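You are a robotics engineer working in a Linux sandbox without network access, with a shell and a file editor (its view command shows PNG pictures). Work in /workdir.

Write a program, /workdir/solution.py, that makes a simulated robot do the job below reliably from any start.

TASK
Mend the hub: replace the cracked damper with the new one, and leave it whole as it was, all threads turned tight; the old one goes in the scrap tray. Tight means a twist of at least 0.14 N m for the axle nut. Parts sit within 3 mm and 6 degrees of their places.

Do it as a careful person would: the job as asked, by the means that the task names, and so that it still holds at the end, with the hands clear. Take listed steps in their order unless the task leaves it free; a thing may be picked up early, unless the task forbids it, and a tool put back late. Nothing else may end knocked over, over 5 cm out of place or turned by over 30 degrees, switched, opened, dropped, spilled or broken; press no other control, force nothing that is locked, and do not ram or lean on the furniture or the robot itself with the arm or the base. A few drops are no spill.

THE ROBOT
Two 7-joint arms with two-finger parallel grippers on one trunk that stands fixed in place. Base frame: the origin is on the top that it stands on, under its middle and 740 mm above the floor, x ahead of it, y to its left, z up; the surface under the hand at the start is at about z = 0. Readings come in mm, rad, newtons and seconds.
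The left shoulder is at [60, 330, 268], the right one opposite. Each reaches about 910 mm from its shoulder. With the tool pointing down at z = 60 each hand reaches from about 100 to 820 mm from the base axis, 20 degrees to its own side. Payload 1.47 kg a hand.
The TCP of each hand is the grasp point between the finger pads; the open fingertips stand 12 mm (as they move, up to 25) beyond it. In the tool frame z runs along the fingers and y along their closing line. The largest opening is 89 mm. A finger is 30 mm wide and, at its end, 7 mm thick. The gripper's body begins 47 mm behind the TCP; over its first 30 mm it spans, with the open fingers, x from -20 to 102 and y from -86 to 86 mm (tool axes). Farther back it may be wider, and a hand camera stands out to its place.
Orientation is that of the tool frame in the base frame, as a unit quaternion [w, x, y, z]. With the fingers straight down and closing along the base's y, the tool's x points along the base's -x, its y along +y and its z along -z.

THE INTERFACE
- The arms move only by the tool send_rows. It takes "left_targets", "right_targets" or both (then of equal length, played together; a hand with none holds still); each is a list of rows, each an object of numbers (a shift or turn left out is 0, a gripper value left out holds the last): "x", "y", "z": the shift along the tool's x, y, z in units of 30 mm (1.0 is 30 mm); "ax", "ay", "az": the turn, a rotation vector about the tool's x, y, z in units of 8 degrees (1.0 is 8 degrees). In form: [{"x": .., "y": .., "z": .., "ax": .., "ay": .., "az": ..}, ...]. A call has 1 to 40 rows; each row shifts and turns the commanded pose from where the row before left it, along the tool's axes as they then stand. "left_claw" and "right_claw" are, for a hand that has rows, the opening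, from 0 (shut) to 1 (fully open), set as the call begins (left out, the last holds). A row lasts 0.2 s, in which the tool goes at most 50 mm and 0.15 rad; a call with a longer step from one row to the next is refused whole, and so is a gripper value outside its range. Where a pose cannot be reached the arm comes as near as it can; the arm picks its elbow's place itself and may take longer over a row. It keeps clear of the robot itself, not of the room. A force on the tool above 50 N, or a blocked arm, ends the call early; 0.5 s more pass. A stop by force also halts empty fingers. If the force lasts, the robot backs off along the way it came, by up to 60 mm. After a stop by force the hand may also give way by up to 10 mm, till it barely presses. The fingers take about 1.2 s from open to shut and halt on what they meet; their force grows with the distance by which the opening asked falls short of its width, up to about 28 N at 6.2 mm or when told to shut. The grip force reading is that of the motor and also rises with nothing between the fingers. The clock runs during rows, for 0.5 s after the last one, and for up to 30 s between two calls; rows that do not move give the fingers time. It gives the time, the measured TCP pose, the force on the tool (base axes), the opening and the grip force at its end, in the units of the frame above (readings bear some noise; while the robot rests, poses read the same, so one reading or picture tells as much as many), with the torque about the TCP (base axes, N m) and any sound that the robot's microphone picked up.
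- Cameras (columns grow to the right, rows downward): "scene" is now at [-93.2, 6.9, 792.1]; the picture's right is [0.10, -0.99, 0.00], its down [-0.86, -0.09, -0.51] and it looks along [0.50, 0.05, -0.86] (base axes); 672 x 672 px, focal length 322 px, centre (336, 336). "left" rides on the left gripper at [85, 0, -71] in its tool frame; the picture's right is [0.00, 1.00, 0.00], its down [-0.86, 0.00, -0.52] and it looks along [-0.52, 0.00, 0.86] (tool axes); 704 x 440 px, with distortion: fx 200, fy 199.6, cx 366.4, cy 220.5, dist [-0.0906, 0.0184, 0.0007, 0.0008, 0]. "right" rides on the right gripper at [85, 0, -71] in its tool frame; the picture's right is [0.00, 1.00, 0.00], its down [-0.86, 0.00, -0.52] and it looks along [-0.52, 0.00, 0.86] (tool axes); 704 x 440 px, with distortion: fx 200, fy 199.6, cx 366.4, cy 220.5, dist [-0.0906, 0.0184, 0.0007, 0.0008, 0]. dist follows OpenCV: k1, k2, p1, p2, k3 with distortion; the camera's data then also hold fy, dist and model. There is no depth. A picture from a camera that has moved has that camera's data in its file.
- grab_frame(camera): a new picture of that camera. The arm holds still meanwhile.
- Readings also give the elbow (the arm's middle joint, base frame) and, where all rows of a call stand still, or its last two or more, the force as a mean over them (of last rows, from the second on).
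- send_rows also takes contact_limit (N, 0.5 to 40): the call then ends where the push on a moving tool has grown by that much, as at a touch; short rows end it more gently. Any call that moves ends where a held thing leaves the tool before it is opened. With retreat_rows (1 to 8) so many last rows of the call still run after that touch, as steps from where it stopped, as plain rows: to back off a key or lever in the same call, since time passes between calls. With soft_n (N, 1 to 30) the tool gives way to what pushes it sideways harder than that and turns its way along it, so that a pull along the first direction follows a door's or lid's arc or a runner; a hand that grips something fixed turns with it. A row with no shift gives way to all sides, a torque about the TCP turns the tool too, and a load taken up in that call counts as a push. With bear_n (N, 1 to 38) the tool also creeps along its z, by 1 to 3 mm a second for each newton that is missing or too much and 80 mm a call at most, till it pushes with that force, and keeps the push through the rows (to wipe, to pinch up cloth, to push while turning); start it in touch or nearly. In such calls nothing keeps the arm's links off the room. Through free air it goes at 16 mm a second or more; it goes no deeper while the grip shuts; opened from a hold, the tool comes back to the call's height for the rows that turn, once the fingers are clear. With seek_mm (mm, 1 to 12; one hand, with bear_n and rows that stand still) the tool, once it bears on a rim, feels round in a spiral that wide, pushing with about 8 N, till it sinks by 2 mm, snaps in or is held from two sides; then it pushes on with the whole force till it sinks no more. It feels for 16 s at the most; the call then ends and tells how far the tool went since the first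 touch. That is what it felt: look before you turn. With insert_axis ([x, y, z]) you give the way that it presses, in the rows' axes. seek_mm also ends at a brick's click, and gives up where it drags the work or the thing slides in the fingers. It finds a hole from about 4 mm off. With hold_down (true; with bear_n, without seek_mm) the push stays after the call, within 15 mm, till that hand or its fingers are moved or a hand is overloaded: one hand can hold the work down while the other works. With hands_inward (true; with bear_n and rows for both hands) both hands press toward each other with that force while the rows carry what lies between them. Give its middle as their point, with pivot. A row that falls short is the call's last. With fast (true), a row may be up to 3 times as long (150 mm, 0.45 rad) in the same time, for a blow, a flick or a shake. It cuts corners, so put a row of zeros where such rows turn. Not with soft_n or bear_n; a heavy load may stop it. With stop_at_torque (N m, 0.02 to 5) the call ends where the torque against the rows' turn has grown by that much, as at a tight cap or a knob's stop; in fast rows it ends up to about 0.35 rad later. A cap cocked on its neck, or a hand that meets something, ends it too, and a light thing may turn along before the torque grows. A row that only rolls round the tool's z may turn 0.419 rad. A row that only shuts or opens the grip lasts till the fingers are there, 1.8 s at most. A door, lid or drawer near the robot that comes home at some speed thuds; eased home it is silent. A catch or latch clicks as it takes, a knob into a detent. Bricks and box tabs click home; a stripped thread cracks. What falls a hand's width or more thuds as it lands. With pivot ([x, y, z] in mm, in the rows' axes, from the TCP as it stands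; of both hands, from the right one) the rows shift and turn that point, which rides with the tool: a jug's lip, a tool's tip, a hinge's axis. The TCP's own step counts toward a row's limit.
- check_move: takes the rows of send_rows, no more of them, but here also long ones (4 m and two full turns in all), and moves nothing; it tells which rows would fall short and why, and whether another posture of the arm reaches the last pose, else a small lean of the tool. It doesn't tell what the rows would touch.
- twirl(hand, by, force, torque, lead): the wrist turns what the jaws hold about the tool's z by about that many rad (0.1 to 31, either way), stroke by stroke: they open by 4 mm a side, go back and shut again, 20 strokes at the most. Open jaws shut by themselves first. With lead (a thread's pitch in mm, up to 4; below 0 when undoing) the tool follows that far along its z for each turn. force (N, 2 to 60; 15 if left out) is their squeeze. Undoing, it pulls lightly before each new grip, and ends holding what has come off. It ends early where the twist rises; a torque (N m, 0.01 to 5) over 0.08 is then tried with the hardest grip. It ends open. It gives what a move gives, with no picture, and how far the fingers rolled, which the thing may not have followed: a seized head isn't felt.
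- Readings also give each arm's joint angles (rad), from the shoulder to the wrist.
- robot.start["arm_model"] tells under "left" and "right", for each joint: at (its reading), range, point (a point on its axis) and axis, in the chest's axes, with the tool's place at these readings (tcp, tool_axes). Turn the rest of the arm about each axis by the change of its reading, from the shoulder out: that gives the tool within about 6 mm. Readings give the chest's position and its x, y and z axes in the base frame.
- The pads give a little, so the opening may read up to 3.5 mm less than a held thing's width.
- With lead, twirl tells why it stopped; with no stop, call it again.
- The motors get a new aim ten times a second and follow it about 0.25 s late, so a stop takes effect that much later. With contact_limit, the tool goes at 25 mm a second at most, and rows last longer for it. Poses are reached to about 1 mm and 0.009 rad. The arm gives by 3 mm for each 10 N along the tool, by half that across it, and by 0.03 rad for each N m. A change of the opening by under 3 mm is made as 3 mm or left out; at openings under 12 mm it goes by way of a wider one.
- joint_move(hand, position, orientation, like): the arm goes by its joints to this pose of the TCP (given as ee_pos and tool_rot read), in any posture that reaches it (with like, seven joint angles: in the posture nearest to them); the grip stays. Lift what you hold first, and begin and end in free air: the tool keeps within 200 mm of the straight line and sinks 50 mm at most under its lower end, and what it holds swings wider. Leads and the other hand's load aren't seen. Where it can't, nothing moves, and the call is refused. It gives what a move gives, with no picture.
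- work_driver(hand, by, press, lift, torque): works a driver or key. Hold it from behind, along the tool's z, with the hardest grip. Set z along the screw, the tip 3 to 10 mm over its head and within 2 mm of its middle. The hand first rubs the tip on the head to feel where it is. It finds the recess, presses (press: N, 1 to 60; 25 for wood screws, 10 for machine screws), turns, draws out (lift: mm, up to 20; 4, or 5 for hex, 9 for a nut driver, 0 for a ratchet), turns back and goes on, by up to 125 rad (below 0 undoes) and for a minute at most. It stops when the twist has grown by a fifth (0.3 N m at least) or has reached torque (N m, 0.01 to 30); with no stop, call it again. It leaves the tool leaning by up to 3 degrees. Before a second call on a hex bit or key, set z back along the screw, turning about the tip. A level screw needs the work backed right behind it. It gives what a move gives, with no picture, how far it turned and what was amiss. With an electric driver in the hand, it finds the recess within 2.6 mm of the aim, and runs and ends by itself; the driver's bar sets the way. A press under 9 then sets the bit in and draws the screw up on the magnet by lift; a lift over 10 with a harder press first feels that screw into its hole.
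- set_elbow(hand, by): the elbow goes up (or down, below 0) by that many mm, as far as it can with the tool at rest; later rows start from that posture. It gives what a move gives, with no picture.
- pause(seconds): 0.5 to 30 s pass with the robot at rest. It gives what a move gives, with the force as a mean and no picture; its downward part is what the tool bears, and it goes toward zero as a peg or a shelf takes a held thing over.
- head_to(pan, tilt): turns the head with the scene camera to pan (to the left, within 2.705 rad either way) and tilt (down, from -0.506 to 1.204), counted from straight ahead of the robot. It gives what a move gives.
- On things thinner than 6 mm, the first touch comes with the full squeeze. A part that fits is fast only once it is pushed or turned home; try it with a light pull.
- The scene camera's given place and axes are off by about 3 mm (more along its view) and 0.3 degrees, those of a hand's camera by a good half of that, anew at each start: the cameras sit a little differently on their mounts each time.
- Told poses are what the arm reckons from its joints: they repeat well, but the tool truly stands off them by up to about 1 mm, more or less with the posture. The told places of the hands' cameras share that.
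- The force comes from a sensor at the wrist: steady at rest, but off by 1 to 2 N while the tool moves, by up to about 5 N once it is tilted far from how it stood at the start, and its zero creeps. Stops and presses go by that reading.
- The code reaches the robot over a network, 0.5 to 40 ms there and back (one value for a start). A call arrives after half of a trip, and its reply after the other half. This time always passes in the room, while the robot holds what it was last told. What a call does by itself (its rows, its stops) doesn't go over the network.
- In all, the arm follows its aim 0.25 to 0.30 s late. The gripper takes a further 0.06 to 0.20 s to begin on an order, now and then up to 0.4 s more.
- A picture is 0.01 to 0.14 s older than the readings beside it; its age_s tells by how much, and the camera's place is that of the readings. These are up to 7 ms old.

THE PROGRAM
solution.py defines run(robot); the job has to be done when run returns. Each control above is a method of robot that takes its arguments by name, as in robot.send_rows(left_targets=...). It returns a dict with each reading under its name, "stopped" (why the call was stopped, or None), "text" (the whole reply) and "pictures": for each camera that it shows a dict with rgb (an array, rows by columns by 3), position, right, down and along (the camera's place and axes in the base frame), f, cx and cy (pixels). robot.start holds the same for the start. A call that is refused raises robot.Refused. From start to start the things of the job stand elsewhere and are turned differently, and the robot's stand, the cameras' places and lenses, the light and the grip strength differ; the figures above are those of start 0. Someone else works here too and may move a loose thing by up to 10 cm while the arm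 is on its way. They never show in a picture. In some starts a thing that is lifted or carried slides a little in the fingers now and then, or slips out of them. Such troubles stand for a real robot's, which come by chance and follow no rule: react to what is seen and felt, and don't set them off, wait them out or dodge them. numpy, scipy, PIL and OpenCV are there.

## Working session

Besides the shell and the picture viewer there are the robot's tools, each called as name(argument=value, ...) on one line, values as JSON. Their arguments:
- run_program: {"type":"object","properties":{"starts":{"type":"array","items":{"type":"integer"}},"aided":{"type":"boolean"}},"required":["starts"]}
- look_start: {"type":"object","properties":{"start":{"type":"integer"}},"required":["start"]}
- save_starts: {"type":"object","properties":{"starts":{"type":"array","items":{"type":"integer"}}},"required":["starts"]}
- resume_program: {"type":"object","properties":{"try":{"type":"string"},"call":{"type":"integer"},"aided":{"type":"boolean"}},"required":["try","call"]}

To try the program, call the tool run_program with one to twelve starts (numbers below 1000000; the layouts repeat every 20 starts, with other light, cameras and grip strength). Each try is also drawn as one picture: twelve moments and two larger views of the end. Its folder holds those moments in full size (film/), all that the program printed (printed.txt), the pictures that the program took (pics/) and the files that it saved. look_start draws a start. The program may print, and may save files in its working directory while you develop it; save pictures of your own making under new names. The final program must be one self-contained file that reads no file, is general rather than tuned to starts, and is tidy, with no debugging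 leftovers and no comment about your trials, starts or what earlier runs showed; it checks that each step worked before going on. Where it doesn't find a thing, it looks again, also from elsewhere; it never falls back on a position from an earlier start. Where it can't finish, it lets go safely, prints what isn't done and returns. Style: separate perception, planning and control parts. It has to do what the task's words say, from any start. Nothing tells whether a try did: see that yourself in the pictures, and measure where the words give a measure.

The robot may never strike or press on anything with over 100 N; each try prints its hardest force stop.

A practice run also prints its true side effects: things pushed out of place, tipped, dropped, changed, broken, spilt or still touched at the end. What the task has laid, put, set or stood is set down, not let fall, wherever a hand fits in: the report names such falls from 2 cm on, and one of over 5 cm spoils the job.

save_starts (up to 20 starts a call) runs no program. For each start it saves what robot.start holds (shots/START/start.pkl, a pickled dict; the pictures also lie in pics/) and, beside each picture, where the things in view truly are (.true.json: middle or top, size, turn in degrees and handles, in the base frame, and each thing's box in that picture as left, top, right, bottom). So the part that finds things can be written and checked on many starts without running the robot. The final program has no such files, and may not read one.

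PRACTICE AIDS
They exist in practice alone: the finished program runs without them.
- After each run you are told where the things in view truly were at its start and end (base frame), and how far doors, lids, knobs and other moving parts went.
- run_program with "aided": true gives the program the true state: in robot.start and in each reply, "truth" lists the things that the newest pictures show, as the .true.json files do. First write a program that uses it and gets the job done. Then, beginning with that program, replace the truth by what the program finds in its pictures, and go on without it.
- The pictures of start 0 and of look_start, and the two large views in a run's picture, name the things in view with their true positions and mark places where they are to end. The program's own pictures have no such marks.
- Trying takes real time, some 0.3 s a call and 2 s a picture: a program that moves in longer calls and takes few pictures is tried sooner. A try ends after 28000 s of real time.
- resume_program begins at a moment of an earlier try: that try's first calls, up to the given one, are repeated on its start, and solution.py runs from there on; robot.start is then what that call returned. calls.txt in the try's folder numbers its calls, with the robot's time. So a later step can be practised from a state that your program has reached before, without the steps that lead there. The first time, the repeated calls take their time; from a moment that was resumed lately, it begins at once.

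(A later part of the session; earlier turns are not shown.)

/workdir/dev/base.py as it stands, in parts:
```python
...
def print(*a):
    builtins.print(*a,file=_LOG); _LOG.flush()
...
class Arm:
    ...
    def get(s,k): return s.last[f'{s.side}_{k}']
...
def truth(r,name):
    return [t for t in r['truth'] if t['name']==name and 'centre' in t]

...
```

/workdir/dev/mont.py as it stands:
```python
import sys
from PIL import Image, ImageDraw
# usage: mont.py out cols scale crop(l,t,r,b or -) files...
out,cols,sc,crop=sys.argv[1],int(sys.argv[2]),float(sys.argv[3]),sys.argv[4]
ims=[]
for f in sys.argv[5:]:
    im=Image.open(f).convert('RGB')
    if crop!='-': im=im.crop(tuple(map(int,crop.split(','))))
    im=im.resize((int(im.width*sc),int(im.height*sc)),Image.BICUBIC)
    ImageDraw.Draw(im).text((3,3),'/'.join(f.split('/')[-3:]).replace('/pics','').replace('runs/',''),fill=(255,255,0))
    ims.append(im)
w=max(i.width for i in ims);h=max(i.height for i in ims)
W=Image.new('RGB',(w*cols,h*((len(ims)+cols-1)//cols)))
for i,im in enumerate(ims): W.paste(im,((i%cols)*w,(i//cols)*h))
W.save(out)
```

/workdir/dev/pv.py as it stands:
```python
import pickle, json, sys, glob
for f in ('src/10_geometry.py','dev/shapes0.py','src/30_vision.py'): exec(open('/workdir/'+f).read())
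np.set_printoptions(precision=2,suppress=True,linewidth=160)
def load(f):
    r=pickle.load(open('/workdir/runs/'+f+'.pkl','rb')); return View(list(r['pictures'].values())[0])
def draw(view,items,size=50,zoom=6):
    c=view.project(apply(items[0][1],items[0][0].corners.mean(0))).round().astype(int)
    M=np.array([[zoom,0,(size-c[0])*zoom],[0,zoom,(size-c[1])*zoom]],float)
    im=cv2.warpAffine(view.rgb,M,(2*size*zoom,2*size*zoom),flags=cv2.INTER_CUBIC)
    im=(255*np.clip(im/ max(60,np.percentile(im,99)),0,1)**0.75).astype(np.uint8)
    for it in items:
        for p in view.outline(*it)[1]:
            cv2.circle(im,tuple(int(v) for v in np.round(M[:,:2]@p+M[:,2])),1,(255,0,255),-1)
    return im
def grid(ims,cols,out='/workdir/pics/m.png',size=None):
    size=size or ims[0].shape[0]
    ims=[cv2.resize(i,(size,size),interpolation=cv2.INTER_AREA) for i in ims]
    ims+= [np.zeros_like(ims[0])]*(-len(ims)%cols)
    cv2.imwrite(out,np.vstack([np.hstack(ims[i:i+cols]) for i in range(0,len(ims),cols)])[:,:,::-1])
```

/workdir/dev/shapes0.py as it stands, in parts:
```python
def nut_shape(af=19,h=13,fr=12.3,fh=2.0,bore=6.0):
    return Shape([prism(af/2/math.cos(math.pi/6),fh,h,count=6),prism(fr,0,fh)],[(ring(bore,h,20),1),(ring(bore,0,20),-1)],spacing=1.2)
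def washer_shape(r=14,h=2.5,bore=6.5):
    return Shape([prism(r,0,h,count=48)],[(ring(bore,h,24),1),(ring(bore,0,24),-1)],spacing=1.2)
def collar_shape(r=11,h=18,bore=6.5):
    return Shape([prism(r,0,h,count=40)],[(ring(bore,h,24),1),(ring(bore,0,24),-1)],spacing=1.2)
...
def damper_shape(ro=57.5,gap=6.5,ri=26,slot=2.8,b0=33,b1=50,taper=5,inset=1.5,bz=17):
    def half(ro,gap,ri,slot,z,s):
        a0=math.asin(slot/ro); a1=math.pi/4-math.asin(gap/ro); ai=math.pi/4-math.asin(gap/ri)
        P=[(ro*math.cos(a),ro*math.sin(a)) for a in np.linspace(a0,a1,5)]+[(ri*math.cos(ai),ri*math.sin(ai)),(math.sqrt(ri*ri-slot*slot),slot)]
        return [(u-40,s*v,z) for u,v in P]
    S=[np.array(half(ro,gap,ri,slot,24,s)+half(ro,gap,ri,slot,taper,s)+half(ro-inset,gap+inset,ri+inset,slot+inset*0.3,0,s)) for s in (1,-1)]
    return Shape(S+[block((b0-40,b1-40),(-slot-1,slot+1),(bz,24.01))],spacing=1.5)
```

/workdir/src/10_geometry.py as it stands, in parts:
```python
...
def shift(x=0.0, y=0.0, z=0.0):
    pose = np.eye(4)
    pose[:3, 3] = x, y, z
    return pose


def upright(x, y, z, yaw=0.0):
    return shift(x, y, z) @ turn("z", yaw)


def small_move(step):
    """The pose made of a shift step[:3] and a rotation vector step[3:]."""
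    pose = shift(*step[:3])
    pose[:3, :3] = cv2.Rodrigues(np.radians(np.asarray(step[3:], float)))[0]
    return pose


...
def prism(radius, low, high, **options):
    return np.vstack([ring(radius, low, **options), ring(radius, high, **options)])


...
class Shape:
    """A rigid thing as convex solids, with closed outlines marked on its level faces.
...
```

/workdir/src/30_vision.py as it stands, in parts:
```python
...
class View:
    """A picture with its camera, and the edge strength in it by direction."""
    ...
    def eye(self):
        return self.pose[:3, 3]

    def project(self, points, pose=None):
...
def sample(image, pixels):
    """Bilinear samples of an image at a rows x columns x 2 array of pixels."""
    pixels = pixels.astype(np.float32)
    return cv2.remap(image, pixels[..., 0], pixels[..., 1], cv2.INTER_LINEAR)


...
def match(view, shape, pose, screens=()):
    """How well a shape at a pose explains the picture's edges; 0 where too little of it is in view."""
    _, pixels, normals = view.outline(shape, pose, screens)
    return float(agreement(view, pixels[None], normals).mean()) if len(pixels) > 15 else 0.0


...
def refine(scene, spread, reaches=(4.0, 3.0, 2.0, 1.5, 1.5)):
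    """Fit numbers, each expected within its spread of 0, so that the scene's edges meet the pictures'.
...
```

View /workdir/pics/m.png

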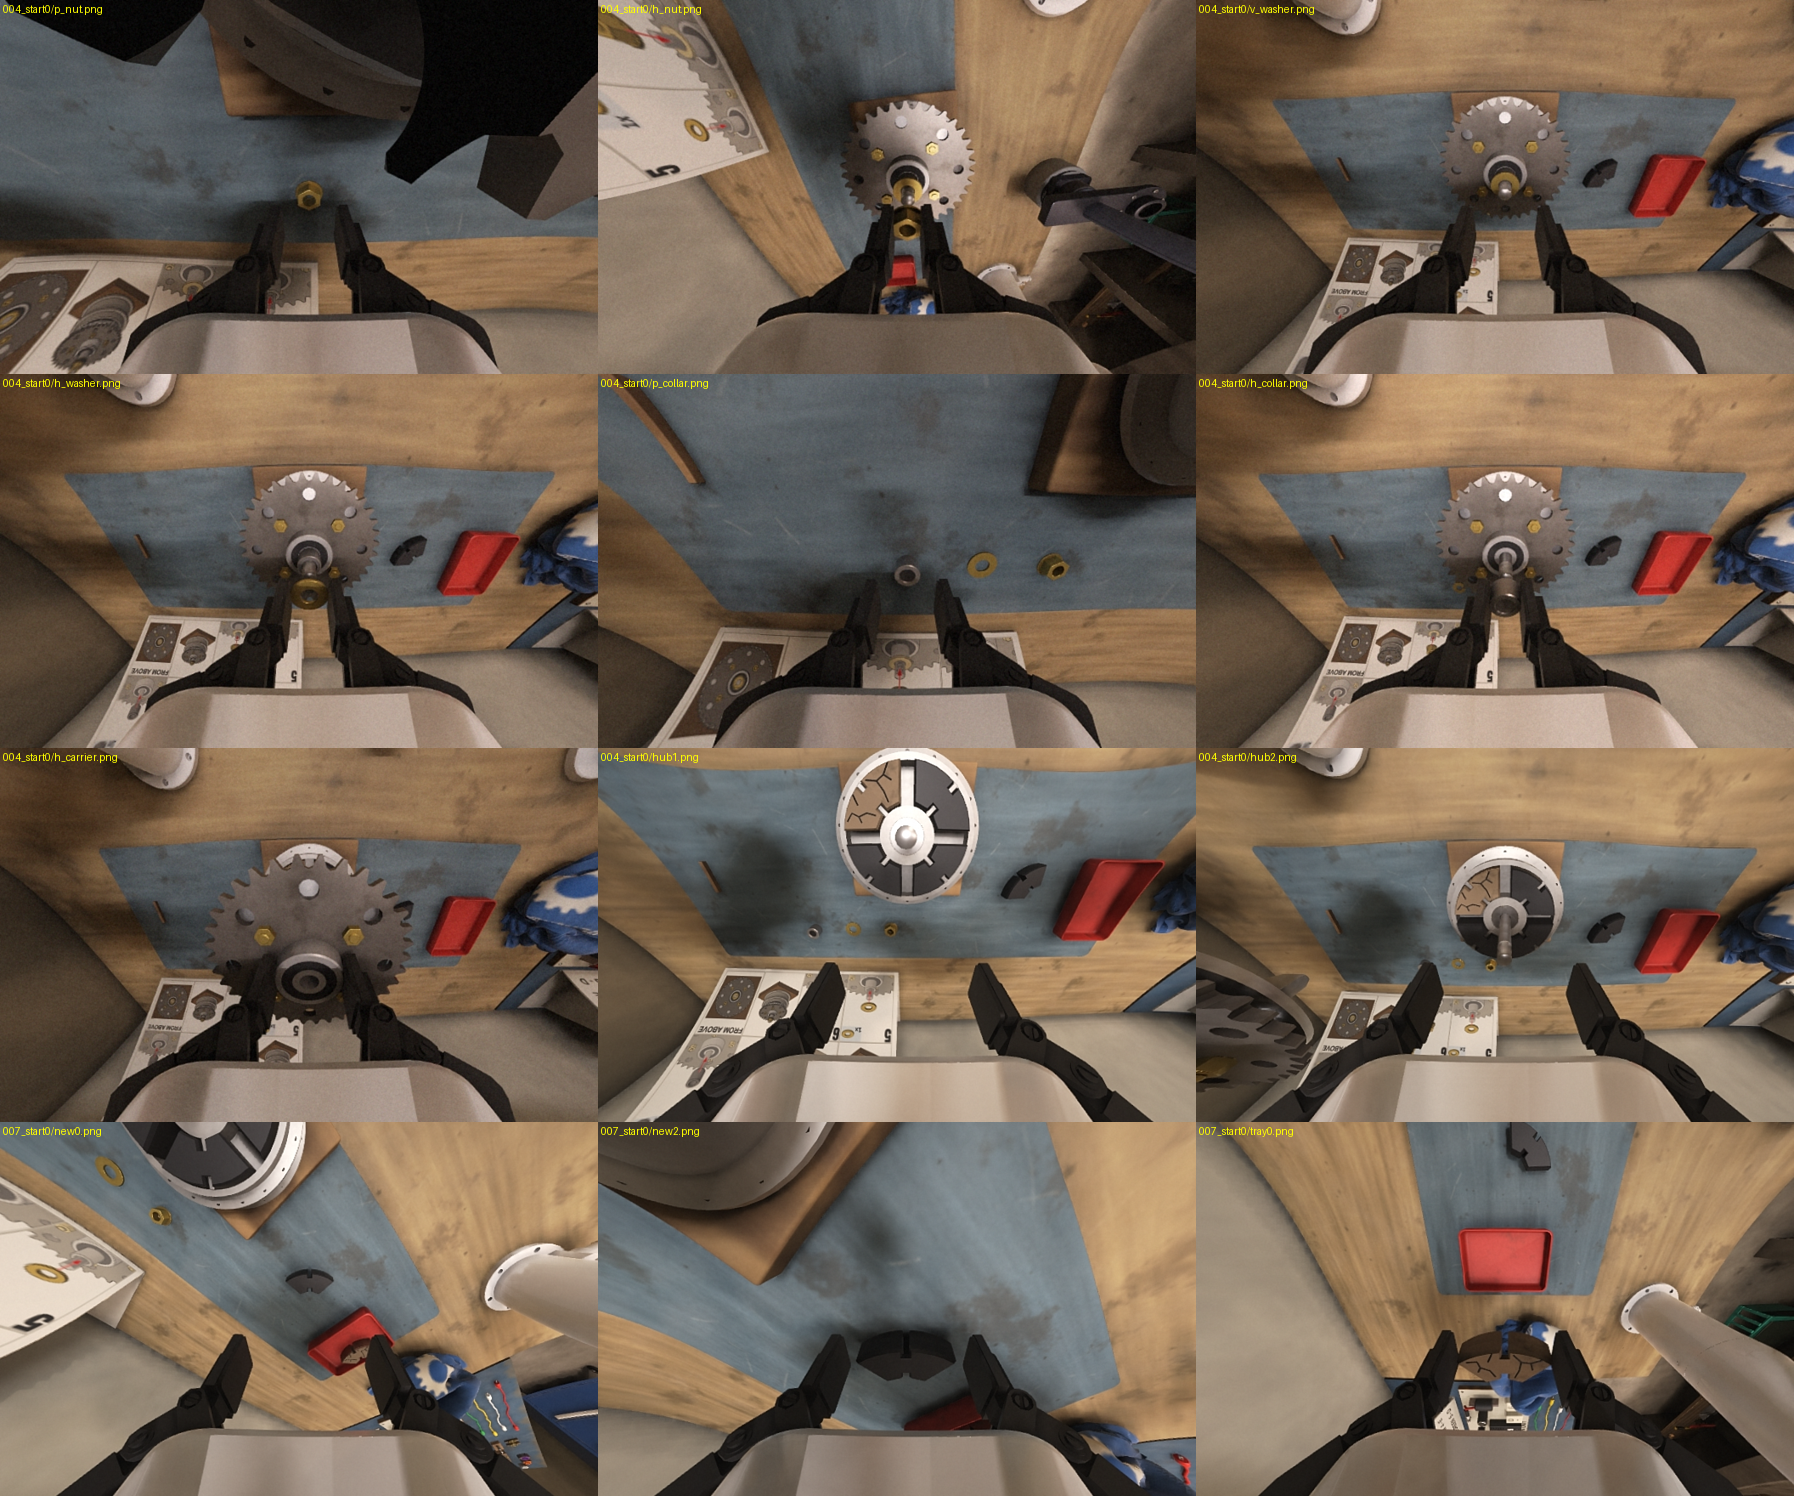

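```bash
cd /workdir && python3 - <<'E'
import pickle,numpy as np,json
np.set_printoptions(precision=2,suppress=True,linewidth=200)
for s in range(20):
    r=pickle.load(open(f'shots/{s}/start.pkl','rb'))
    T=json.load(open(f'shots/{s}/pics/000_scene.true.json'))['things']
    g=lambda n:[t for t in T if t['name']==n and 'centre' in t]
    print(s,'hub',g('wheel hub')[0]['centre'][:2] if g('wheel hub') else None,'dam',[(t['centre'][:2],t['yaw']) for t in g('damper')],'L',np.array(r['left_joint angles']),np.array(r['left_elbow']).round(),'R',np.array(r['right_joint angles']),np.array(r['right_elbow']).round(), np.array(r['right_ee_pos']).round(), r['chest position'])
r=pickle.load(open('shots/0/start.pkl','rb'))
print(r.keys()); print(r['arm_model'])
E
ls runs/009_start0/pics | head -8
```

```text
0 hub [284.0, -105.0] dam [([343.0, 78.0], -132.0)] L [ 1.1  -0.45 -0.42  2.04 -0.18  1.52 -2.41] [ 40. 416. 552.] R [ 1.21 -0.48 -0.48  1.92 -0.22  1.66 -2.38] [  49. -428.  549.] [ 359. -157.  406.] [0.1, 0.1, 268.2]
1 hub [234.0, -205.0] dam [([152.0, -55.0], -8.0)] L [ 0.56  0.17  0.15  1.48 -0.02  1.5  -2.43] [140. 271. 548.] R [-0.84 -0.62  0.23  2.02  0.13  1.73  2.51] [ -17. -226.  536.] [ 314. -455.  418.] [0.0, 0.0, 268.0]
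2 hub [284.0, -205.0] dam [([241.0, -15.0], -30.0)] L [ 0.74  0.05  0.11  1.75 -0.01  1.34 -2.29] [106. 280. 558.] R [-1.02 -0.71  0.5   1.94  0.33  1.84  2.6 ] [  -1. -184.  520.] [ 345. -360.  433.] [0.1, -0.0, 268.0]
3 hub [234.0, -205.0] dam [([267.0, -70.0], -116.0), ([206.0, -177.0], 135.0)] L [ 0.72  0.07  0.14  1.74 -0.01  1.34 -2.29] [108. 278. 557.] R [-0.82 -0.74  0.22  2.06  0.15  1.81  2.52] [ -41. -205.  519.] [ 284. -424.  427.] [-0.0, 0.0, 268.0]
4 hub [234.0, -205.0] dam [([169.0, -70.0], 136.0), ([206.0, -177.0], 135.0)] L [ 0.87 -0.08  0.07  1.6   0.01  1.62 -2.2 ] [ 76. 305. 564.] R [-0.96 -0.53  0.27  1.96  0.14  1.69  2.43] [  12. -237.  546.] [ 327. -494.  417.] [-0.1, -0.2, 267.9]
5 hub [284.0, -155.0] dam [([267.0, -24.0], -61.0), ([256.0, -127.0], 135.0)] L [ 0.09  0.26  0.44  1.37 -0.11  1.54 -2.62] [178. 297. 539.] R [ 1.15 -0.89 -0.59  2.16 -0.46  1.76 -2.49] [   4. -525.  486.] [ 343. -311.  372.] [-0.0, -0.0, 267.8]
6 hub [234.0, -105.0] dam [([205.0, 71.0], 16.0)] L [ 0.85 -0.28 -0.18  1.93 -0.05  1.49 -2.46] [ 46. 360. 564.] R [ 1.15 -0.56 -0.44  1.95 -0.23  1.71 -2.4 ] [  32. -445.  541.] [ 344. -187.  417.] [-0.0, 0.1, 268.2]
7 hub [234.0, -155.0] dam [([266.0, 50.0], 126.0)] L [ 0.77 -0.3   0.06  1.94  0.02  1.5  -2.32] [ 32. 353. 563.] R [ 1.11 -0.72 -0.41  2.   -0.27  1.81 -2.41] [  10. -479.  521.] [ 315. -234.  427.] [0.2, 0.1, 268.0]
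8 hub [234.0, -105.0] dam [([321.0, 88.0], 70.0)] L [ 0.66 -0.26 -0.01  1.91 -0.    1.49 -2.5 ] [ 42. 344. 565.] R [ 1.34 -0.64 -0.76  2.12 -0.43  1.52 -2.43] [  63. -479.  526.] [ 403. -227.  332.] [0.2, -0.1, 268.0]
9 hub [234.0, -155.0] dam [([221.0, 16.0], -79.0)] L [ 0.64 -0.05  0.1   1.54  0.01  1.65 -2.4 ] [ 87. 303. 563.] R [ 1.15 -0.95 -0.63  2.27 -0.51  1.7  -2.47] [  -0. -538.  472.] [ 340. -313.  337.] [0.0, 0.3, 268.1]
10 hub [234.0, -55.0] dam [([275.0, 111.0], -131.0), ([262.0, -27.0], 45.0), ([206.0, -27.0], 135.0)] L [ 1.32 -0.55 -0.56  1.99 -0.28  1.63 -2.33] [ 59. 447. 542.] R [ 0.98 -0.35 -0.31  1.97 -0.11  1.51 -2.45] [  43. -384.  560.] [ 373. -121.  371.] [-0.0, -0.2, 267.9]
11 hub [284.0, -155.0] dam [([340.0, 15.0], -80.0)] L [ 0.7  -0.25  0.14  1.85  0.03  1.55 -2.31] [ 38. 339. 565.] R [ 1.16 -0.92 -0.62  2.22 -0.49  1.72 -2.47] [   4. -532.  479.] [ 344. -310.  350.] [0.0, 0.1, 268.0]
12 hub [234.0, -105.0] dam [([323.0, 34.0], 98.0)] L [ 0.73 -0.31  0.08  1.93  0.02  1.52 -2.33] [ 27. 354. 563.] R [ 1.35 -0.66 -0.76  2.13 -0.44  1.53 -2.42] [  62. -484.  523.] [ 400. -231.  333.] [0.1, 0.1, 268.0]
13 hub [284.0, -155.0] dam [([292.0, 67.0], 124.0)] L [ 0.75 -0.25 -0.08  2.01 -0.02  1.38 -2.47] [ 47. 348. 565.] R [ 1.29 -0.77 -0.71  2.17 -0.47  1.6  -2.43] [  44. -508.  506.] [ 382. -262.  339.] [0.2, 0.2, 268.2]
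14 hub [284.0, -155.0] dam [([366.0, 28.0], -7.0)] L [ 0.84 -0.26 -0.16  2.   -0.04  1.4  -2.45] [ 50. 353. 565.] R [ 1.1  -0.73 -0.42  2.09 -0.28  1.74 -2.4 ] [   7. -482.  518.] [ 319. -228.  400.] [-0.1, -0.1, 268.0]
15 hub [284.0, -155.0] dam [([259.0, 14.0], -117.0), ([256.0, -127.0], 135.0)] L [ 0.58  0.   -0.01  1.54  0.    1.59 -2.57] [105. 301. 561.] R [ 1.25 -0.84 -0.69  2.2  -0.49  1.64 -2.43] [  32. -521.  495.] [ 368. -280.  340.] [0.2, -0.0, 267.9]
16 hub [284.0, -205.0] dam [([344.0, -28.0], -136.0), ([256.0, -177.0], 135.0)] L [ 0.75  0.04  0.09  1.76 -0.    1.34 -2.3 ] [105. 282. 558.] R [ 1.24 -0.95 -0.61  2.11 -0.5   1.85 -2.43] [  20. -541.  474.] [ 338. -316.  387.] [-0.1, 0.2, 268.1]
17 hub [284.0, -155.0] dam [([306.0, 41.0], -3.0), ([256.0, -127.0], 135.0)] L [ 0.35  0.06  0.24  1.36 -0.01  1.72 -2.56] [120. 295. 557.] R [ 1.08 -0.77 -0.41  2.15 -0.29  1.71 -2.41] [  -0. -489.  512.] [ 314. -234.  386.] [0.0, -0.0, 268.2]
18 hub [284.0, -155.0] dam [([315.0, 28.0], -56.0)] L [ 0.78 -0.24 -0.11  1.85 -0.03  1.52 -2.47] [ 51. 346. 565.] R [ 1.13 -0.66 -0.43  2.   -0.26  1.76 -2.4 ] [  20. -468.  529.] [ 328. -214.  418.] [-0.0, 0.1, 268.0]
19 hub [284.0, -105.0] dam [([371.0, 31.0], 135.0)] L [ 0.7  -0.21 -0.05  1.69 -0.01  1.66 -2.49] [ 55. 338. 566.] R [ 1.09 -0.6  -0.42  2.1  -0.23  1.59 -2.41] [  21. -451.  537.] [ 344. -187.  373.] [0.1, -0.0, 268.1]
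dict_keys(['stopped', 'text', 'clock', 'left_ee_pos', 'left_tool_rot', 'left_contact_force', 'left_torque', 'left_gripper_width', 'left_grasp_force', 'left_joint angles', 'left_elbow', 'right_ee_pos', 'right_tool_rot', 'right_contact_force', 'right_torque', 'right_gripper_width', 'right_grasp_force', 'right_joint angles', 'right_elbow', 'chest position', 'chest axes', 'head pan, tilt', 'pictures', 'arm_model'])
{'left': {'at': [1.10183, -0.45396, -0.41783, 2.0347, -0.1782, 1.52507, -2.41152], 'range': [[-3.05433, 3.05433], [-2.02458, 2.05949], [-3.05433, 3.05433], [-0.05236, 3.15905], [-3.05433, 3.05433], [-1.65806, 3.10669], [-3.05433, 3.05433]], 'point': [[60.0, 330.0, 0.0], [60.0, 330.0, 0.0], [1.9, 444.6, 263.4], [40.4, 415.8, 284.4], [307.0, 195.6, 345.6], [307.0, 195.6, 345.6], [363.8, 144.7, 248.8]], 'axis': [[0.0, 0.0, -1.0], [0.892, 0.4519, 0.0], [0.1982, -0.3912, -0.8987], [0.6506, 0.7383, -0.1779], [-0.7443, 0.6664, 0.0437], [0.667, 0.7451, -0.0008], [-0.001, 0.002, 1.0]], 'slides': [False, False, False, False, False, False, False], 'tcp': [363.9, 144.4, 99.0], 'tool_axes': [[-1.0, 0.0001, -0.001], [0.0001, 1.0, -0.002], [0.001, -0.002, -1.0]]}, 'right': {'at': [1.20934, -0.4852, -0.48049, 1.92213, -0.21782, 1.65457, -2.38307], 'range': [[-3.05433, 3.05433], [-2.02458, 2.05949], [-3.05433, 3.05433], [-0.05236, 3.15905], [-3.05433, 3.05433], [-1.65806, 3.10669], [-3.05433, 3.05433]], 'point': [[60.0, -330.0, 0.0], [60.0, -330.0, 0.0], [11.7, -457.8, 259.2], [48.9, -427.9, 280.9], [303.5, -209.6, 385.1], [303.5, -209.6, 385.1], [358.7, -157.3, 288.1]], 'axis': [[0.0, 0.0, 1.0], [-0.9354, 0.3536, 0.0], [-0.1649, -0.4363, 0.8845], [-0.685, 0.696, 0.2156], [0.7231, 0.6857, 0.0839], [-0.6881, 0.7256, 0.0003], [0.0, 0.0003, -1.0]], 'slides': [False, False, False, False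, False, False, False], 'tcp': [358.6, -157.2, 138.3], 'tool_axes': [[-1.0, -0.0004, 0.0], [-0.0004, 1.0, 0.0003], [0.0, 0.0003, -1.0]]}}
192_right.json
192_right.png
195_right.json
195_right.png
266_right.json
266_right.png
269_right.json
269_right.png
```

```bash
cd /workdir && grep -n -i twirl runs/003_start0/calls.txt runs/009_start0/calls.txt | cut -c1-220; grep -n -i "twirl\|roll" runs/003_start0/printed.txt runs/009_start0/log.txt | cut -c1-420 | head -40; cat dev/e9.py; cat dev/e2.py
```

```text
runs/003_start0/calls.txt:20:20 81.9 s twirl
runs/003_start0/calls.txt:22:22 147.5 s twirl
runs/003_start0/calls.txt:24:24 202.0 s twirl
runs/003_start0/calls.txt:26:26 219.9 s twirl
runs/009_start0/calls.txt:20:20 81.9 s twirl
runs/009_start0/calls.txt:22:22 147.5 s twirl
runs/009_start0/calls.txt:24:24 202.0 s twirl
runs/009_start0/calls.txt:26:26 219.9 s twirl
runs/003_start0/printed.txt:19:[81.9] r twirl: [ 284.1 -104.6  196.8] yaw -61.8 t -0.16,-0.71 F [0.2, -0.2, -0.1] Tz 0.0 w 29.3 g 0.1 j7 -0.991  ['fingers rolled: -12.008', 'strokes: 6']
runs/003_start0/printed.txt:23:[147.5] r twirl: [ 284.5 -104.5  199.5] yaw -94.5 t -0.37,-1.12 F [0.3, -0.5, 0.1] Tz 0.01 w 29.3 g 0.1 j7 -0.476  ['fingers rolled: -12.008', 'strokes: 6']
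runs/003_start0/printed.txt:27:[202.0] r twirl: [ 284.4 -104.1  201.7] yaw 53.5 t -0.05,-1.18 F [0.1, -0.9, 0.3] Tz 0.02 w 29.3 g 0.1 j7 -2.704  ['fingers rolled: -12.008', 'strokes: 5']
runs/003_start0/printed.txt:31:[219.9] r twirl: [ 284.8 -105.2  206.7] yaw 83.8 t -0.15,-1.21 F [0.0, -0.7, -0.2] Tz 0.0 w 19.2 g 27.9 j7 -3.005 it has come off its thread and is still held ['fingers rolled: -3.665', 'strokes: 2', 'stopped: it has come off its thread and is still held']
def run(robot):
    st={'last':robot.start}
    A=Arm(robot,'right',st); L=Arm(robot,'left',st)
    hx,hy=284,-105; Y=down(0)
    def mv(a,*x,**k):
        w=a.get('gripper_width'); held=a.get('grasp_force')>10 and w>5 and 'claw' not in k
        a.move(*x,quiet=True,**k)
        if held and a.get('gripper_width')<w-5: a.log('LOST'); print(a.last['stopped']); raise SystemExit
    def pick(x,y,z,c,name):
        mv(A,[x,y,260],Y,claw=c); mv(A,[x,y,z+40],Y); A.snap('v_'+name); mv(A,[x,y,z],Y); A.claw(0); mv(A,[x,y,z+20],Y,step=5); mv(A,[x,y,230],Y); A.snap('h_'+name)
    def steps(dx,dy,da,z0,zs,back=True):
        mv(A,[hx+dx,hy+dy,z0],down(da)); out=[]; F0=np.array(A.get('contact_force'))
        for z in zs:
            mv(A,[hx+dx,hy+dy,z],down(da),step=4); F=np.array(A.get('contact_force'))-F0
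            out.append(f"{A.pos[2]:.1f}:{F[0]:.0f},{F[1]:.0f},{F[2]:.0f}/{A.get('torque')[2]:.2f}")
            if F[2]>9: break
        print('steps',dx,dy,da,' '.join(out))
        if back: mv(A,[hx+dx,hy+dy,z0],down(da),step=6)
    mv(A,[344,-325,265],Y); mv(A,[hx,hy,265],Y); A.snap('o_carrier')
    for d in [(0,0),(2,0),(0,-2)]: steps(*d,0,256,range(250,212,-4))
    mv(A,[hx,hy,256],Y); mv(A,[hx,hy,182],Y,step=4,contact_limit=12); A.log('down')
    for a in (0,2,-4): steps(0,0,a,182,range(178,154,-3))
    mv(A,[hx,hy,182],Y); A.move([hx,hy,152],Y,step=4,contact_limit=12); A.claw(0.75); mv(A,[hx,hy,260],Y); tr(A.snap('d_carrier'),'sprocket carrier')
    pick(434,-275,41,0.45,'collar'); mv(A,[hx,hy,230],Y); mv(A,[hx,hy,217],Y); A.snap('o_collar')
    for d in [(0,0),(2,0),(-2,0),(0,2),(0,-3)]: steps(*d,0,217,range(213,201,-2))
    mv(A,[hx,hy,217],Y); A.move([hx,hy,172],Y,step=4,contact_limit=10); A.claw(0.45); mv(A,[hx,hy,260],Y); tr(A.snap('d_collar'),'axle collar')
    pick(434,-205,37.3,0.45,'washer'); mv(A,[hx,hy,230],Y); mv(A,[hx,hy,213],Y); A.snap('o_washer')
    for d in [(0,0),(0,1.5),(1.5,0)]: steps(*d,0,213,range(209,199,-2))
    mv(A,[hx,hy,213],Y); A.move([hx,hy,186],Y,step=4,contact_limit=5); A.claw(0.45); mv(A,[hx,hy,260],Y); tr(A.snap('d_washer'),'axle washer')
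    pick(433,-136-0,260,0.4,'x') if 0 else None
    mv(A,[433,-136,260],Y); Y=down(-60); mv(A,[433,-136,260],Y)
    pick(433,-136,39.5,0.4,'nut'); mv(A,[hx,hy,230],Y); Y=down(0); mv(A,[hx,hy,217],Y); A.snap('o_nut')
    for d in [(0,0),(2,0),(0,2)]: steps(*d,0,217,range(211,197,-2))
    mv(A,[hx,hy,217],Y); A.move([hx,hy,190],Y,step=3,contact_limit=6); tr(A.snap('i_nut'),'axle nut')
_run=run
def run(robot):
    try: _run(robot)
    except SystemExit: pass
def run(robot):
    st={'last':robot.start}
    L=Arm(robot,'left',st); A=Arm(robot,'right',st)
    hub=np.array(truth(robot.start,'axle nut')[0]['centre'])
    hx,hy=hub[:2]
    r=L.move([330,330,400],down(0))
    Y=down(-30)
    A.move([hx,hy,230],Y,claw=0.4)
    for i in range(3): A.send([{}]); A.log('zero')
    for i in range(5): A.send([{'z':0.3/30}]); A.log('z-0.3')
    for i in range(2):
        A.send([{'z':10/30}]); A.log('z-10')
        A.send([{'z':-10/30}]); A.log('z+10')
    A.move([hx,hy,194.5],Y); A.fine([hx,hy,194.5],Y)
    A.snap('n0')
    for k in range(4):
        st['last']=robot.twirl(hand='right',by=-12.0,force=30,torque=1.0,lead=-1.5); A.log('twirl')
        tr(A.snap(f'n1_{k}'),'axle nut','axle washer','axle collar')
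        if A.get('grasp_force')>3: break
```

```bash
cd /workdir && cat dev/e1.py | head -40; cat > dev/t4.py <<'E'
exec(open('/workdir/dev/pv.py').read())
# back-project finger pictures on planes of the tool frame
ims=[]
for n in ('c100','c60','c30'):
    r=pickle.load(open(f'/workdir/runs/002_start0/{n}.pkl','rb')); side=list(r['pictures'])[0]
    v=load('002_start0/'+n)
    cam=np.eye(4); cam[:3,:3]=np.column_stack([[0,1,0],[-0.857,0,-0.515],[-0.515,0,0.857]]); cam[:3,3]=85,0,-71
    cam=cam@small_move([0.95,-0.47,-0.7,-0.14,0.26,0.2])
    for X in (15,):
        ys,zs=np.meshgrid(np.arange(-100,100,0.25),np.arange(-70,40,0.25))
        P=np.stack([np.full_like(ys,X),ys,zs],-1)
        im=sample(v.rgb,v.project(P,cam)); im=(255*(im/255)**0.5).astype(np.uint8).copy()
        for y in range(-100,100,10): cv2.line(im,((y+100)*4,0),((y+100)*4,440),(255,255,0) if y%50==0 else (90,90,200),1)
        for z in range(-70,40,10): cv2.line(im,(0,(z+70)*4),(800,(z+70)*4),(255,255,0) if z%50==0 else (90,90,200),1)
        ims.append(im)
cv2.imwrite('/workdir/pics/m.png',np.vstack(ims)[:,:,::-1])
E
python3 dev/t4.py; python3 dev/mont.py pics/m2.png 2 2.2 130,120,560,300 shots/0/pics/000_scene.png shots/5/pics/000_scene.png shots/7/pics/000_scene.png shots/2/pics/000_scene.png
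```

```text
def run(robot):
    st={'last':robot.start}
    L=Arm(robot,'left',st); A=Arm(robot,'right',st)
    print(type(robot.start['truth']), robot.start['truth'])
    hub=np.array(truth(robot.start,'axle nut')[0]['centre'])
    r=L.move([330,330,400],down(0))
    print(r.keys()); print(r['text']); print(r['pictures'].keys())
    r=A.move([hub[0]+40,hub[1],300],down(0))
    r=A.snap('a0'); print(r.keys(), r['text'])
    A.move([hub[0],hub[1],230],down(0)); A.snap('a1')
    A.move([hub[0],hub[1],205],down(0)); A.snap('a2')
    A.move([hub[0],hub[1],215],down(90)); A.snap('a3')
    A.move([hub[0],hub[1],215],down(0))
    A.move([hub[0],hub[1],215],down(-90)); A.snap('a4')
    A.move([hub[0],hub[1],260],down(0))
    # finger pictures
    A.move([hub[0]+100,hub[1]-250,260],down(0))
    A.move([hub[0]+40,hub[1]-300,100],down(0)); A.snap('b0')
    for c in (1.0,0.8,0.6,0.45,0.3,0.2,0.0):
        A.move([hub[0]+100,hub[1]-220,60],down(0))
        A.claw(c); A.snap(f'c{int(c*100)}')
        A.move([hub[0]+100,hub[1]-220,15],down(0),step=3,contact_limit=3)
        print(A.last['text'])
        st['last']=robot.pause(seconds=0.5); A.log('pause')
    A.move([hub[0]+100,hub[1]-220,100],down(0))
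    d=np.array(truth(robot.start,'damper')[0]['centre'])
    L.move([d[0],d[1],200],down(0))
    L.move([d[0],d[1],70],down(0)); L.snap('d0')
    L.move([d[0]+85,d[1],70],down(0)); L.snap('d1')
    L.move([d[0],d[1],70],down(90)); L.snap('d2')
```

View /workdir/pics/m.png

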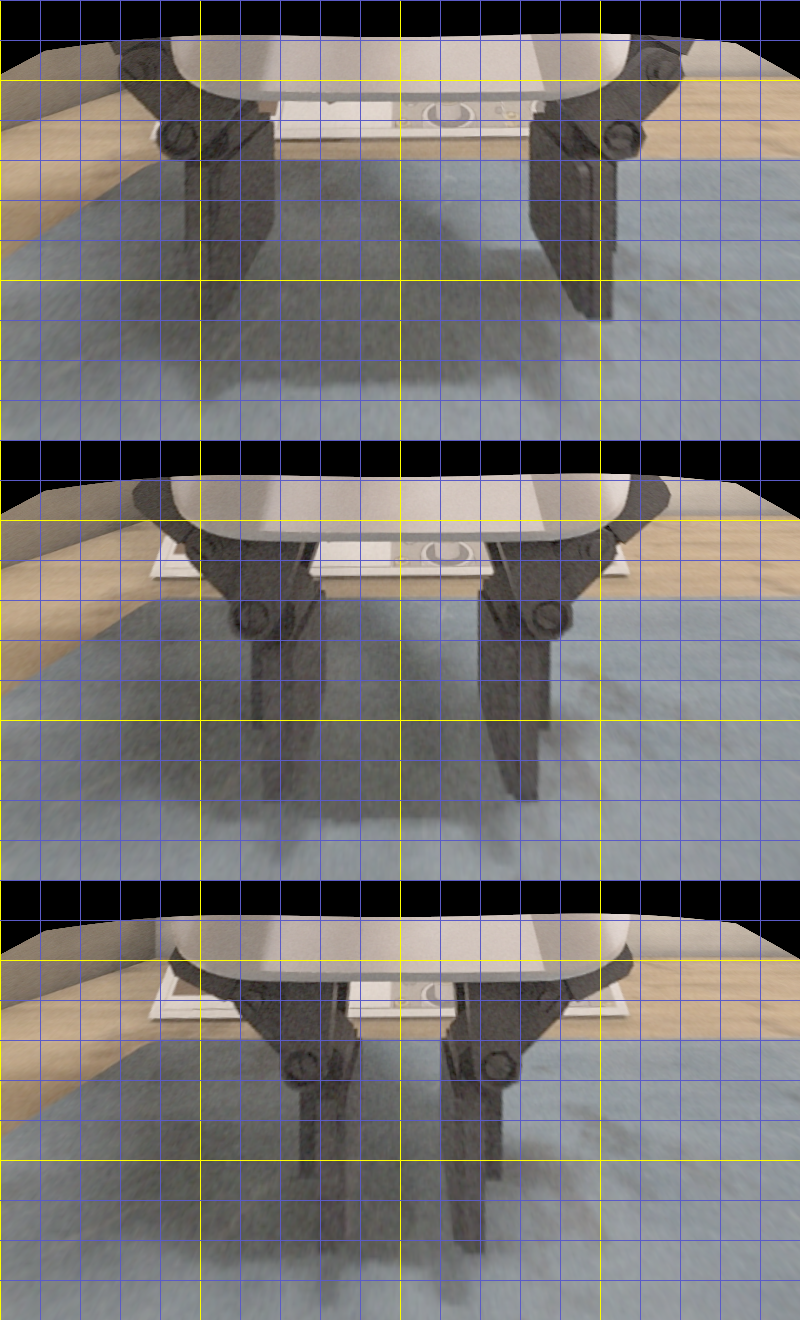

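```bash
cd /workdir && cat > dev/t5.py <<'E'
exec(open('/workdir/dev/pv.py').read())
CAL=small_move([0.95,-0.47,-0.7,-0.14,0.26,0.2])
def ld(f):
    r=pickle.load(open('/workdir/runs/'+f+'.pkl','rb')); v=View(list(r['pictures'].values())[0]); v.pose=v.told@CAL; v.truth={t['name']:t for t in r.get('truth',[]) if 'centre' in t}; return v
def tp(v,n,h):
    t=v.truth[n]; return upright(t['centre'][0],t['centre'][1],12 if t['foot_top_z'][0]<15 else t['foot_top_z'][0],t['yaw'])
def fit(v,S,p):
    cam=v.pose
    x=refine(lambda x:[(v,cam,S,p@upright(*x),())],[2,2,.2,3],(2,1.5,1.5)); return p@upright(*x),x
if __name__=='__main__':
  ims=[]
  for f,n,S in [('004_start0/p_nut','axle nut',nut_shape()),('004_start0/p_collar','axle nut',nut_shape()),('009_start0/v_nut','axle nut',nut_shape()),('004_start0/p_washer','axle washer',washer_shape()),('004_start0/p_collar','axle collar',collar_shape()),('009_start0/v_collar','axle collar',collar_shape())]:
    v=ld(f); p,x=fit(v,S,tp(v,n,0)); print(f,n,x,match(v,S,p))
    ims+=[draw(v,[(Shape(plain=[S.corners]),p)],25,8),draw(v,[(S,p)],25,8)]
  grid(ims,4)
E
python3 dev/t5.py
```

```text
004_start0/p_nut axle nut [0.06 1.18 0.07 0.22] 0.711000887994703
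004_start0/p_collar axle nut [-1.6   0.19  0.01  0.32] 0.5657579410633043
009_start0/v_nut axle nut [0.38 0.42 0.02 0.3 ] 0.7025500658784041
004_start0/p_washer axle washer [-0.32  0.68  0.08  0.15] 0.8643533502912739
004_start0/p_collar axle collar [-0.25  0.18  0.01  0.02] 0.7529496987793483
009_start0/v_collar axle collar [-0.25 -0.    0.    0.04] 0.7447967793052859
```

View /workdir/pics/m.png

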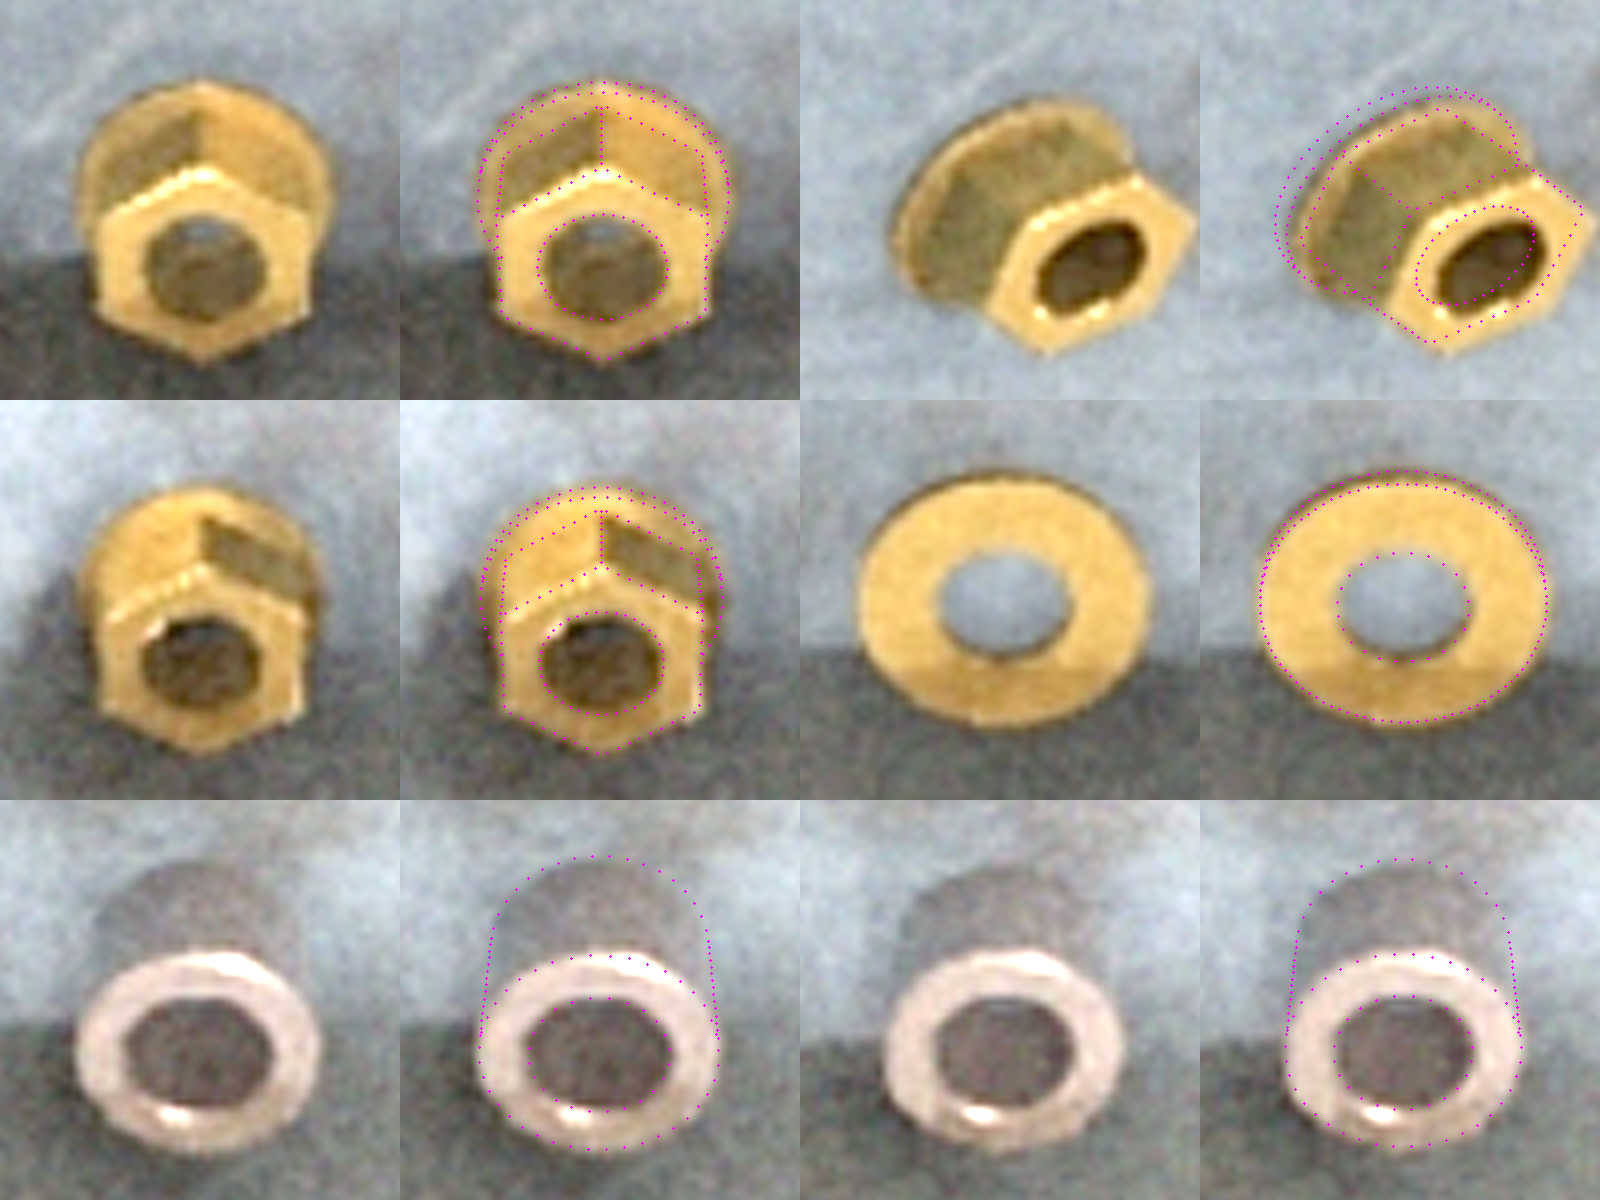

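```bash
cd /workdir && cat > dev/t6.py <<'E'
__name__='x'
exec(open('/workdir/dev/t5.py').read())
def tune(maker,P,items,st=0.2,its=3):
    poses=[p for v,p in items]
    for it in range(its):
        S=maker(**P); poses=[fit(v,S,p)[0] for (v,_),p in zip(items,poses)]
        for k in P:
            vals=P[k]+st*np.arange(-3,4)
            s=[np.mean([match(v,maker(**{**P,k:val}),p) for (v,_),p in zip(items,poses)]) for val in vals]; P[k]=round(float(vals[np.argmax(s)]),2)
        print(P,max(s))
    return poses
for n,mk,P,fs in [('axle nut',nut_shape,dict(af=19,h=13,fr=12,fh=1.2,bore=5.7),['004_start0/p_nut','004_start0/p_collar','009_start0/v_nut','004_start0/p_washer']),
   ('axle washer',washer_shape,dict(r=14,h=2.5,bore=6.5),['004_start0/p_washer','004_start0/p_collar','009_start0/v_washer']),
   ('axle collar',collar_shape,dict(r=11,h=18,bore=6.5),['004_start0/p_collar','009_start0/v_collar'])]:
    V=[ld(f) for f in fs]; it=[(v,tp(v,n,0)) for v in V]; ps=tune(mk,P,it); print([ (p[:3,3]-q[:3,3]) for p,(v,q) in zip(ps,it)])
# damper with the left camera
V=[ld(f) for f in ['002_start0/d0','002_start0/d1','002_start0/d2','007_start0/new0','007_start0/new1']]
H=[ld(f'004_start0/hub{i}') for i in range(4)]
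D=tp(V[0],'damper',0); print(D)
P=dict(ro=57.5,gap=6.5,ri=26,slot=2.8,b0=33,b1=50,taper=5,inset=1.5,bz=17)
axle=[(Shape(plain=[prism(6.5,100,184),prism(25.5,60,104)]),upright(284,-105,0))]
def scene(x,S):
    return [(v,v.told@small_move(x[:6]),S,D@upright(*x[6:10]),()) for v in V]
for it in range(3):
    S=damper_shape(**P); x=refine(lambda x:scene(x,S),[2,2,2,.2,.2,.2,2,2,.2,2]); sc=scene(x,S); print(x)
    for k in P:
        vals=P[k]+0.3*np.arange(-3,4); s=[np.mean([match(v,damper_shape(**{**P,k:val}),p) for v,c,_,p,_ in sc]) for val in vals]; P[k]=round(float(vals[np.argmax(s)]),2)
    print(P,max(s))
S=damper_shape(**P)
ims=[]
for v,c,_,p,_ in sc[:3]: ims+=[draw(v,[(Shape(plain=[S.corners]),p)],60,4),draw(v,[(S,p)],60,4)]
for v in H[1:]:
    v.pose=v.told@small_move(x[:6]); ims+=[draw(v,[(S,upright(284,-105,88,a)@shift(40),axle) for a in (45,135,225,315)],90,4)]
grid(ims,3,size=560)
E
python3 dev/t6.py
```

```text
{'af': 19.2, 'h': 13.4, 'fr': 12.4, 'fh': 1.8, 'bore': 5.9} 0.7210871379251916
{'af': 19.2, 'h': 13.0, 'fr': 12.4, 'fh': 2.2, 'bore': 5.9} 0.7324170243523829
{'af': 19.4, 'h': 13.0, 'fr': 12.6, 'fh': 2.8, 'bore': 5.9} 0.7341571343144865
[array([0.99, 0.56, 0.15]), array([0.56, 3.5 , 0.12]), array([ 0.55, -0.12,  0.04]), array([0.74, 2.2 , 0.14])]
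{'r': 13.8, 'h': 2.7, 'bore': 6.7} 0.8697773996449474
{'r': 13.8, 'h': 2.5, 'bore': 6.7} 0.869982061414281
{'r': 14.0, 'h': 2.3, 'bore': 6.7} 0.8715776116857646
[array([1.08, 0.34, 0.21]), array([0.13, 1.55, 0.23]), array([0.83, 0.16, 0.23])]
{'r': 10.8, 'h': 17.4, 'bore': 6.9} 0.7775787565279619
{'r': 11.0, 'h': 17.2, 'bore': 6.9} 0.7798076167120829
{'r': 11.0, 'h': 16.8, 'bore': 6.9} 0.7813134991725921
[array([0.68, 0.18, 0.07]), array([0.51, 0.23, 0.01])]
[[  0.71  -0.71   0.   312.  ]
 [  0.71   0.71   0.   -77.  ]
 [  0.     0.     1.    88.  ]
 [  0.     0.     0.     1.  ]]
[-0.01 -1.89  2.38  0.04  0.09  0.07  0.38  0.03  0.03  0.82]
{'ro': 56.6, 'gap': 6.5, 'ri': 26.9, 'slot': 2.5, 'b0': 33.9, 'b1': 49.1, 'taper': 5.3, 'inset': 1.5, 'bz': 16.7} 0.10442642449841326
[ 0.56 -0.16  0.81  0.09  0.09  0.07 -0.26 -0.57  0.01  1.29]
{'ro': 56.6, 'gap': 6.8, 'ri': 27.8, 'slot': 3.4, 'b0': 34.8, 'b1': 49.4, 'taper': 5.9, 'inset': 1.5, 'bz': 15.8} 0.11527975285755412
[ 0.44 -0.75  1.65  0.07  0.05  0.04 -0.19 -0.46  0.02  1.12]
{'ro': 56.6, 'gap': 6.8, 'ri': 28.1, 'slot': 3.7, 'b0': 35.7, 'b1': 49.4, 'taper': 5.9, 'inset': 1.5, 'bz': 16.7} 0.118484478555925
```

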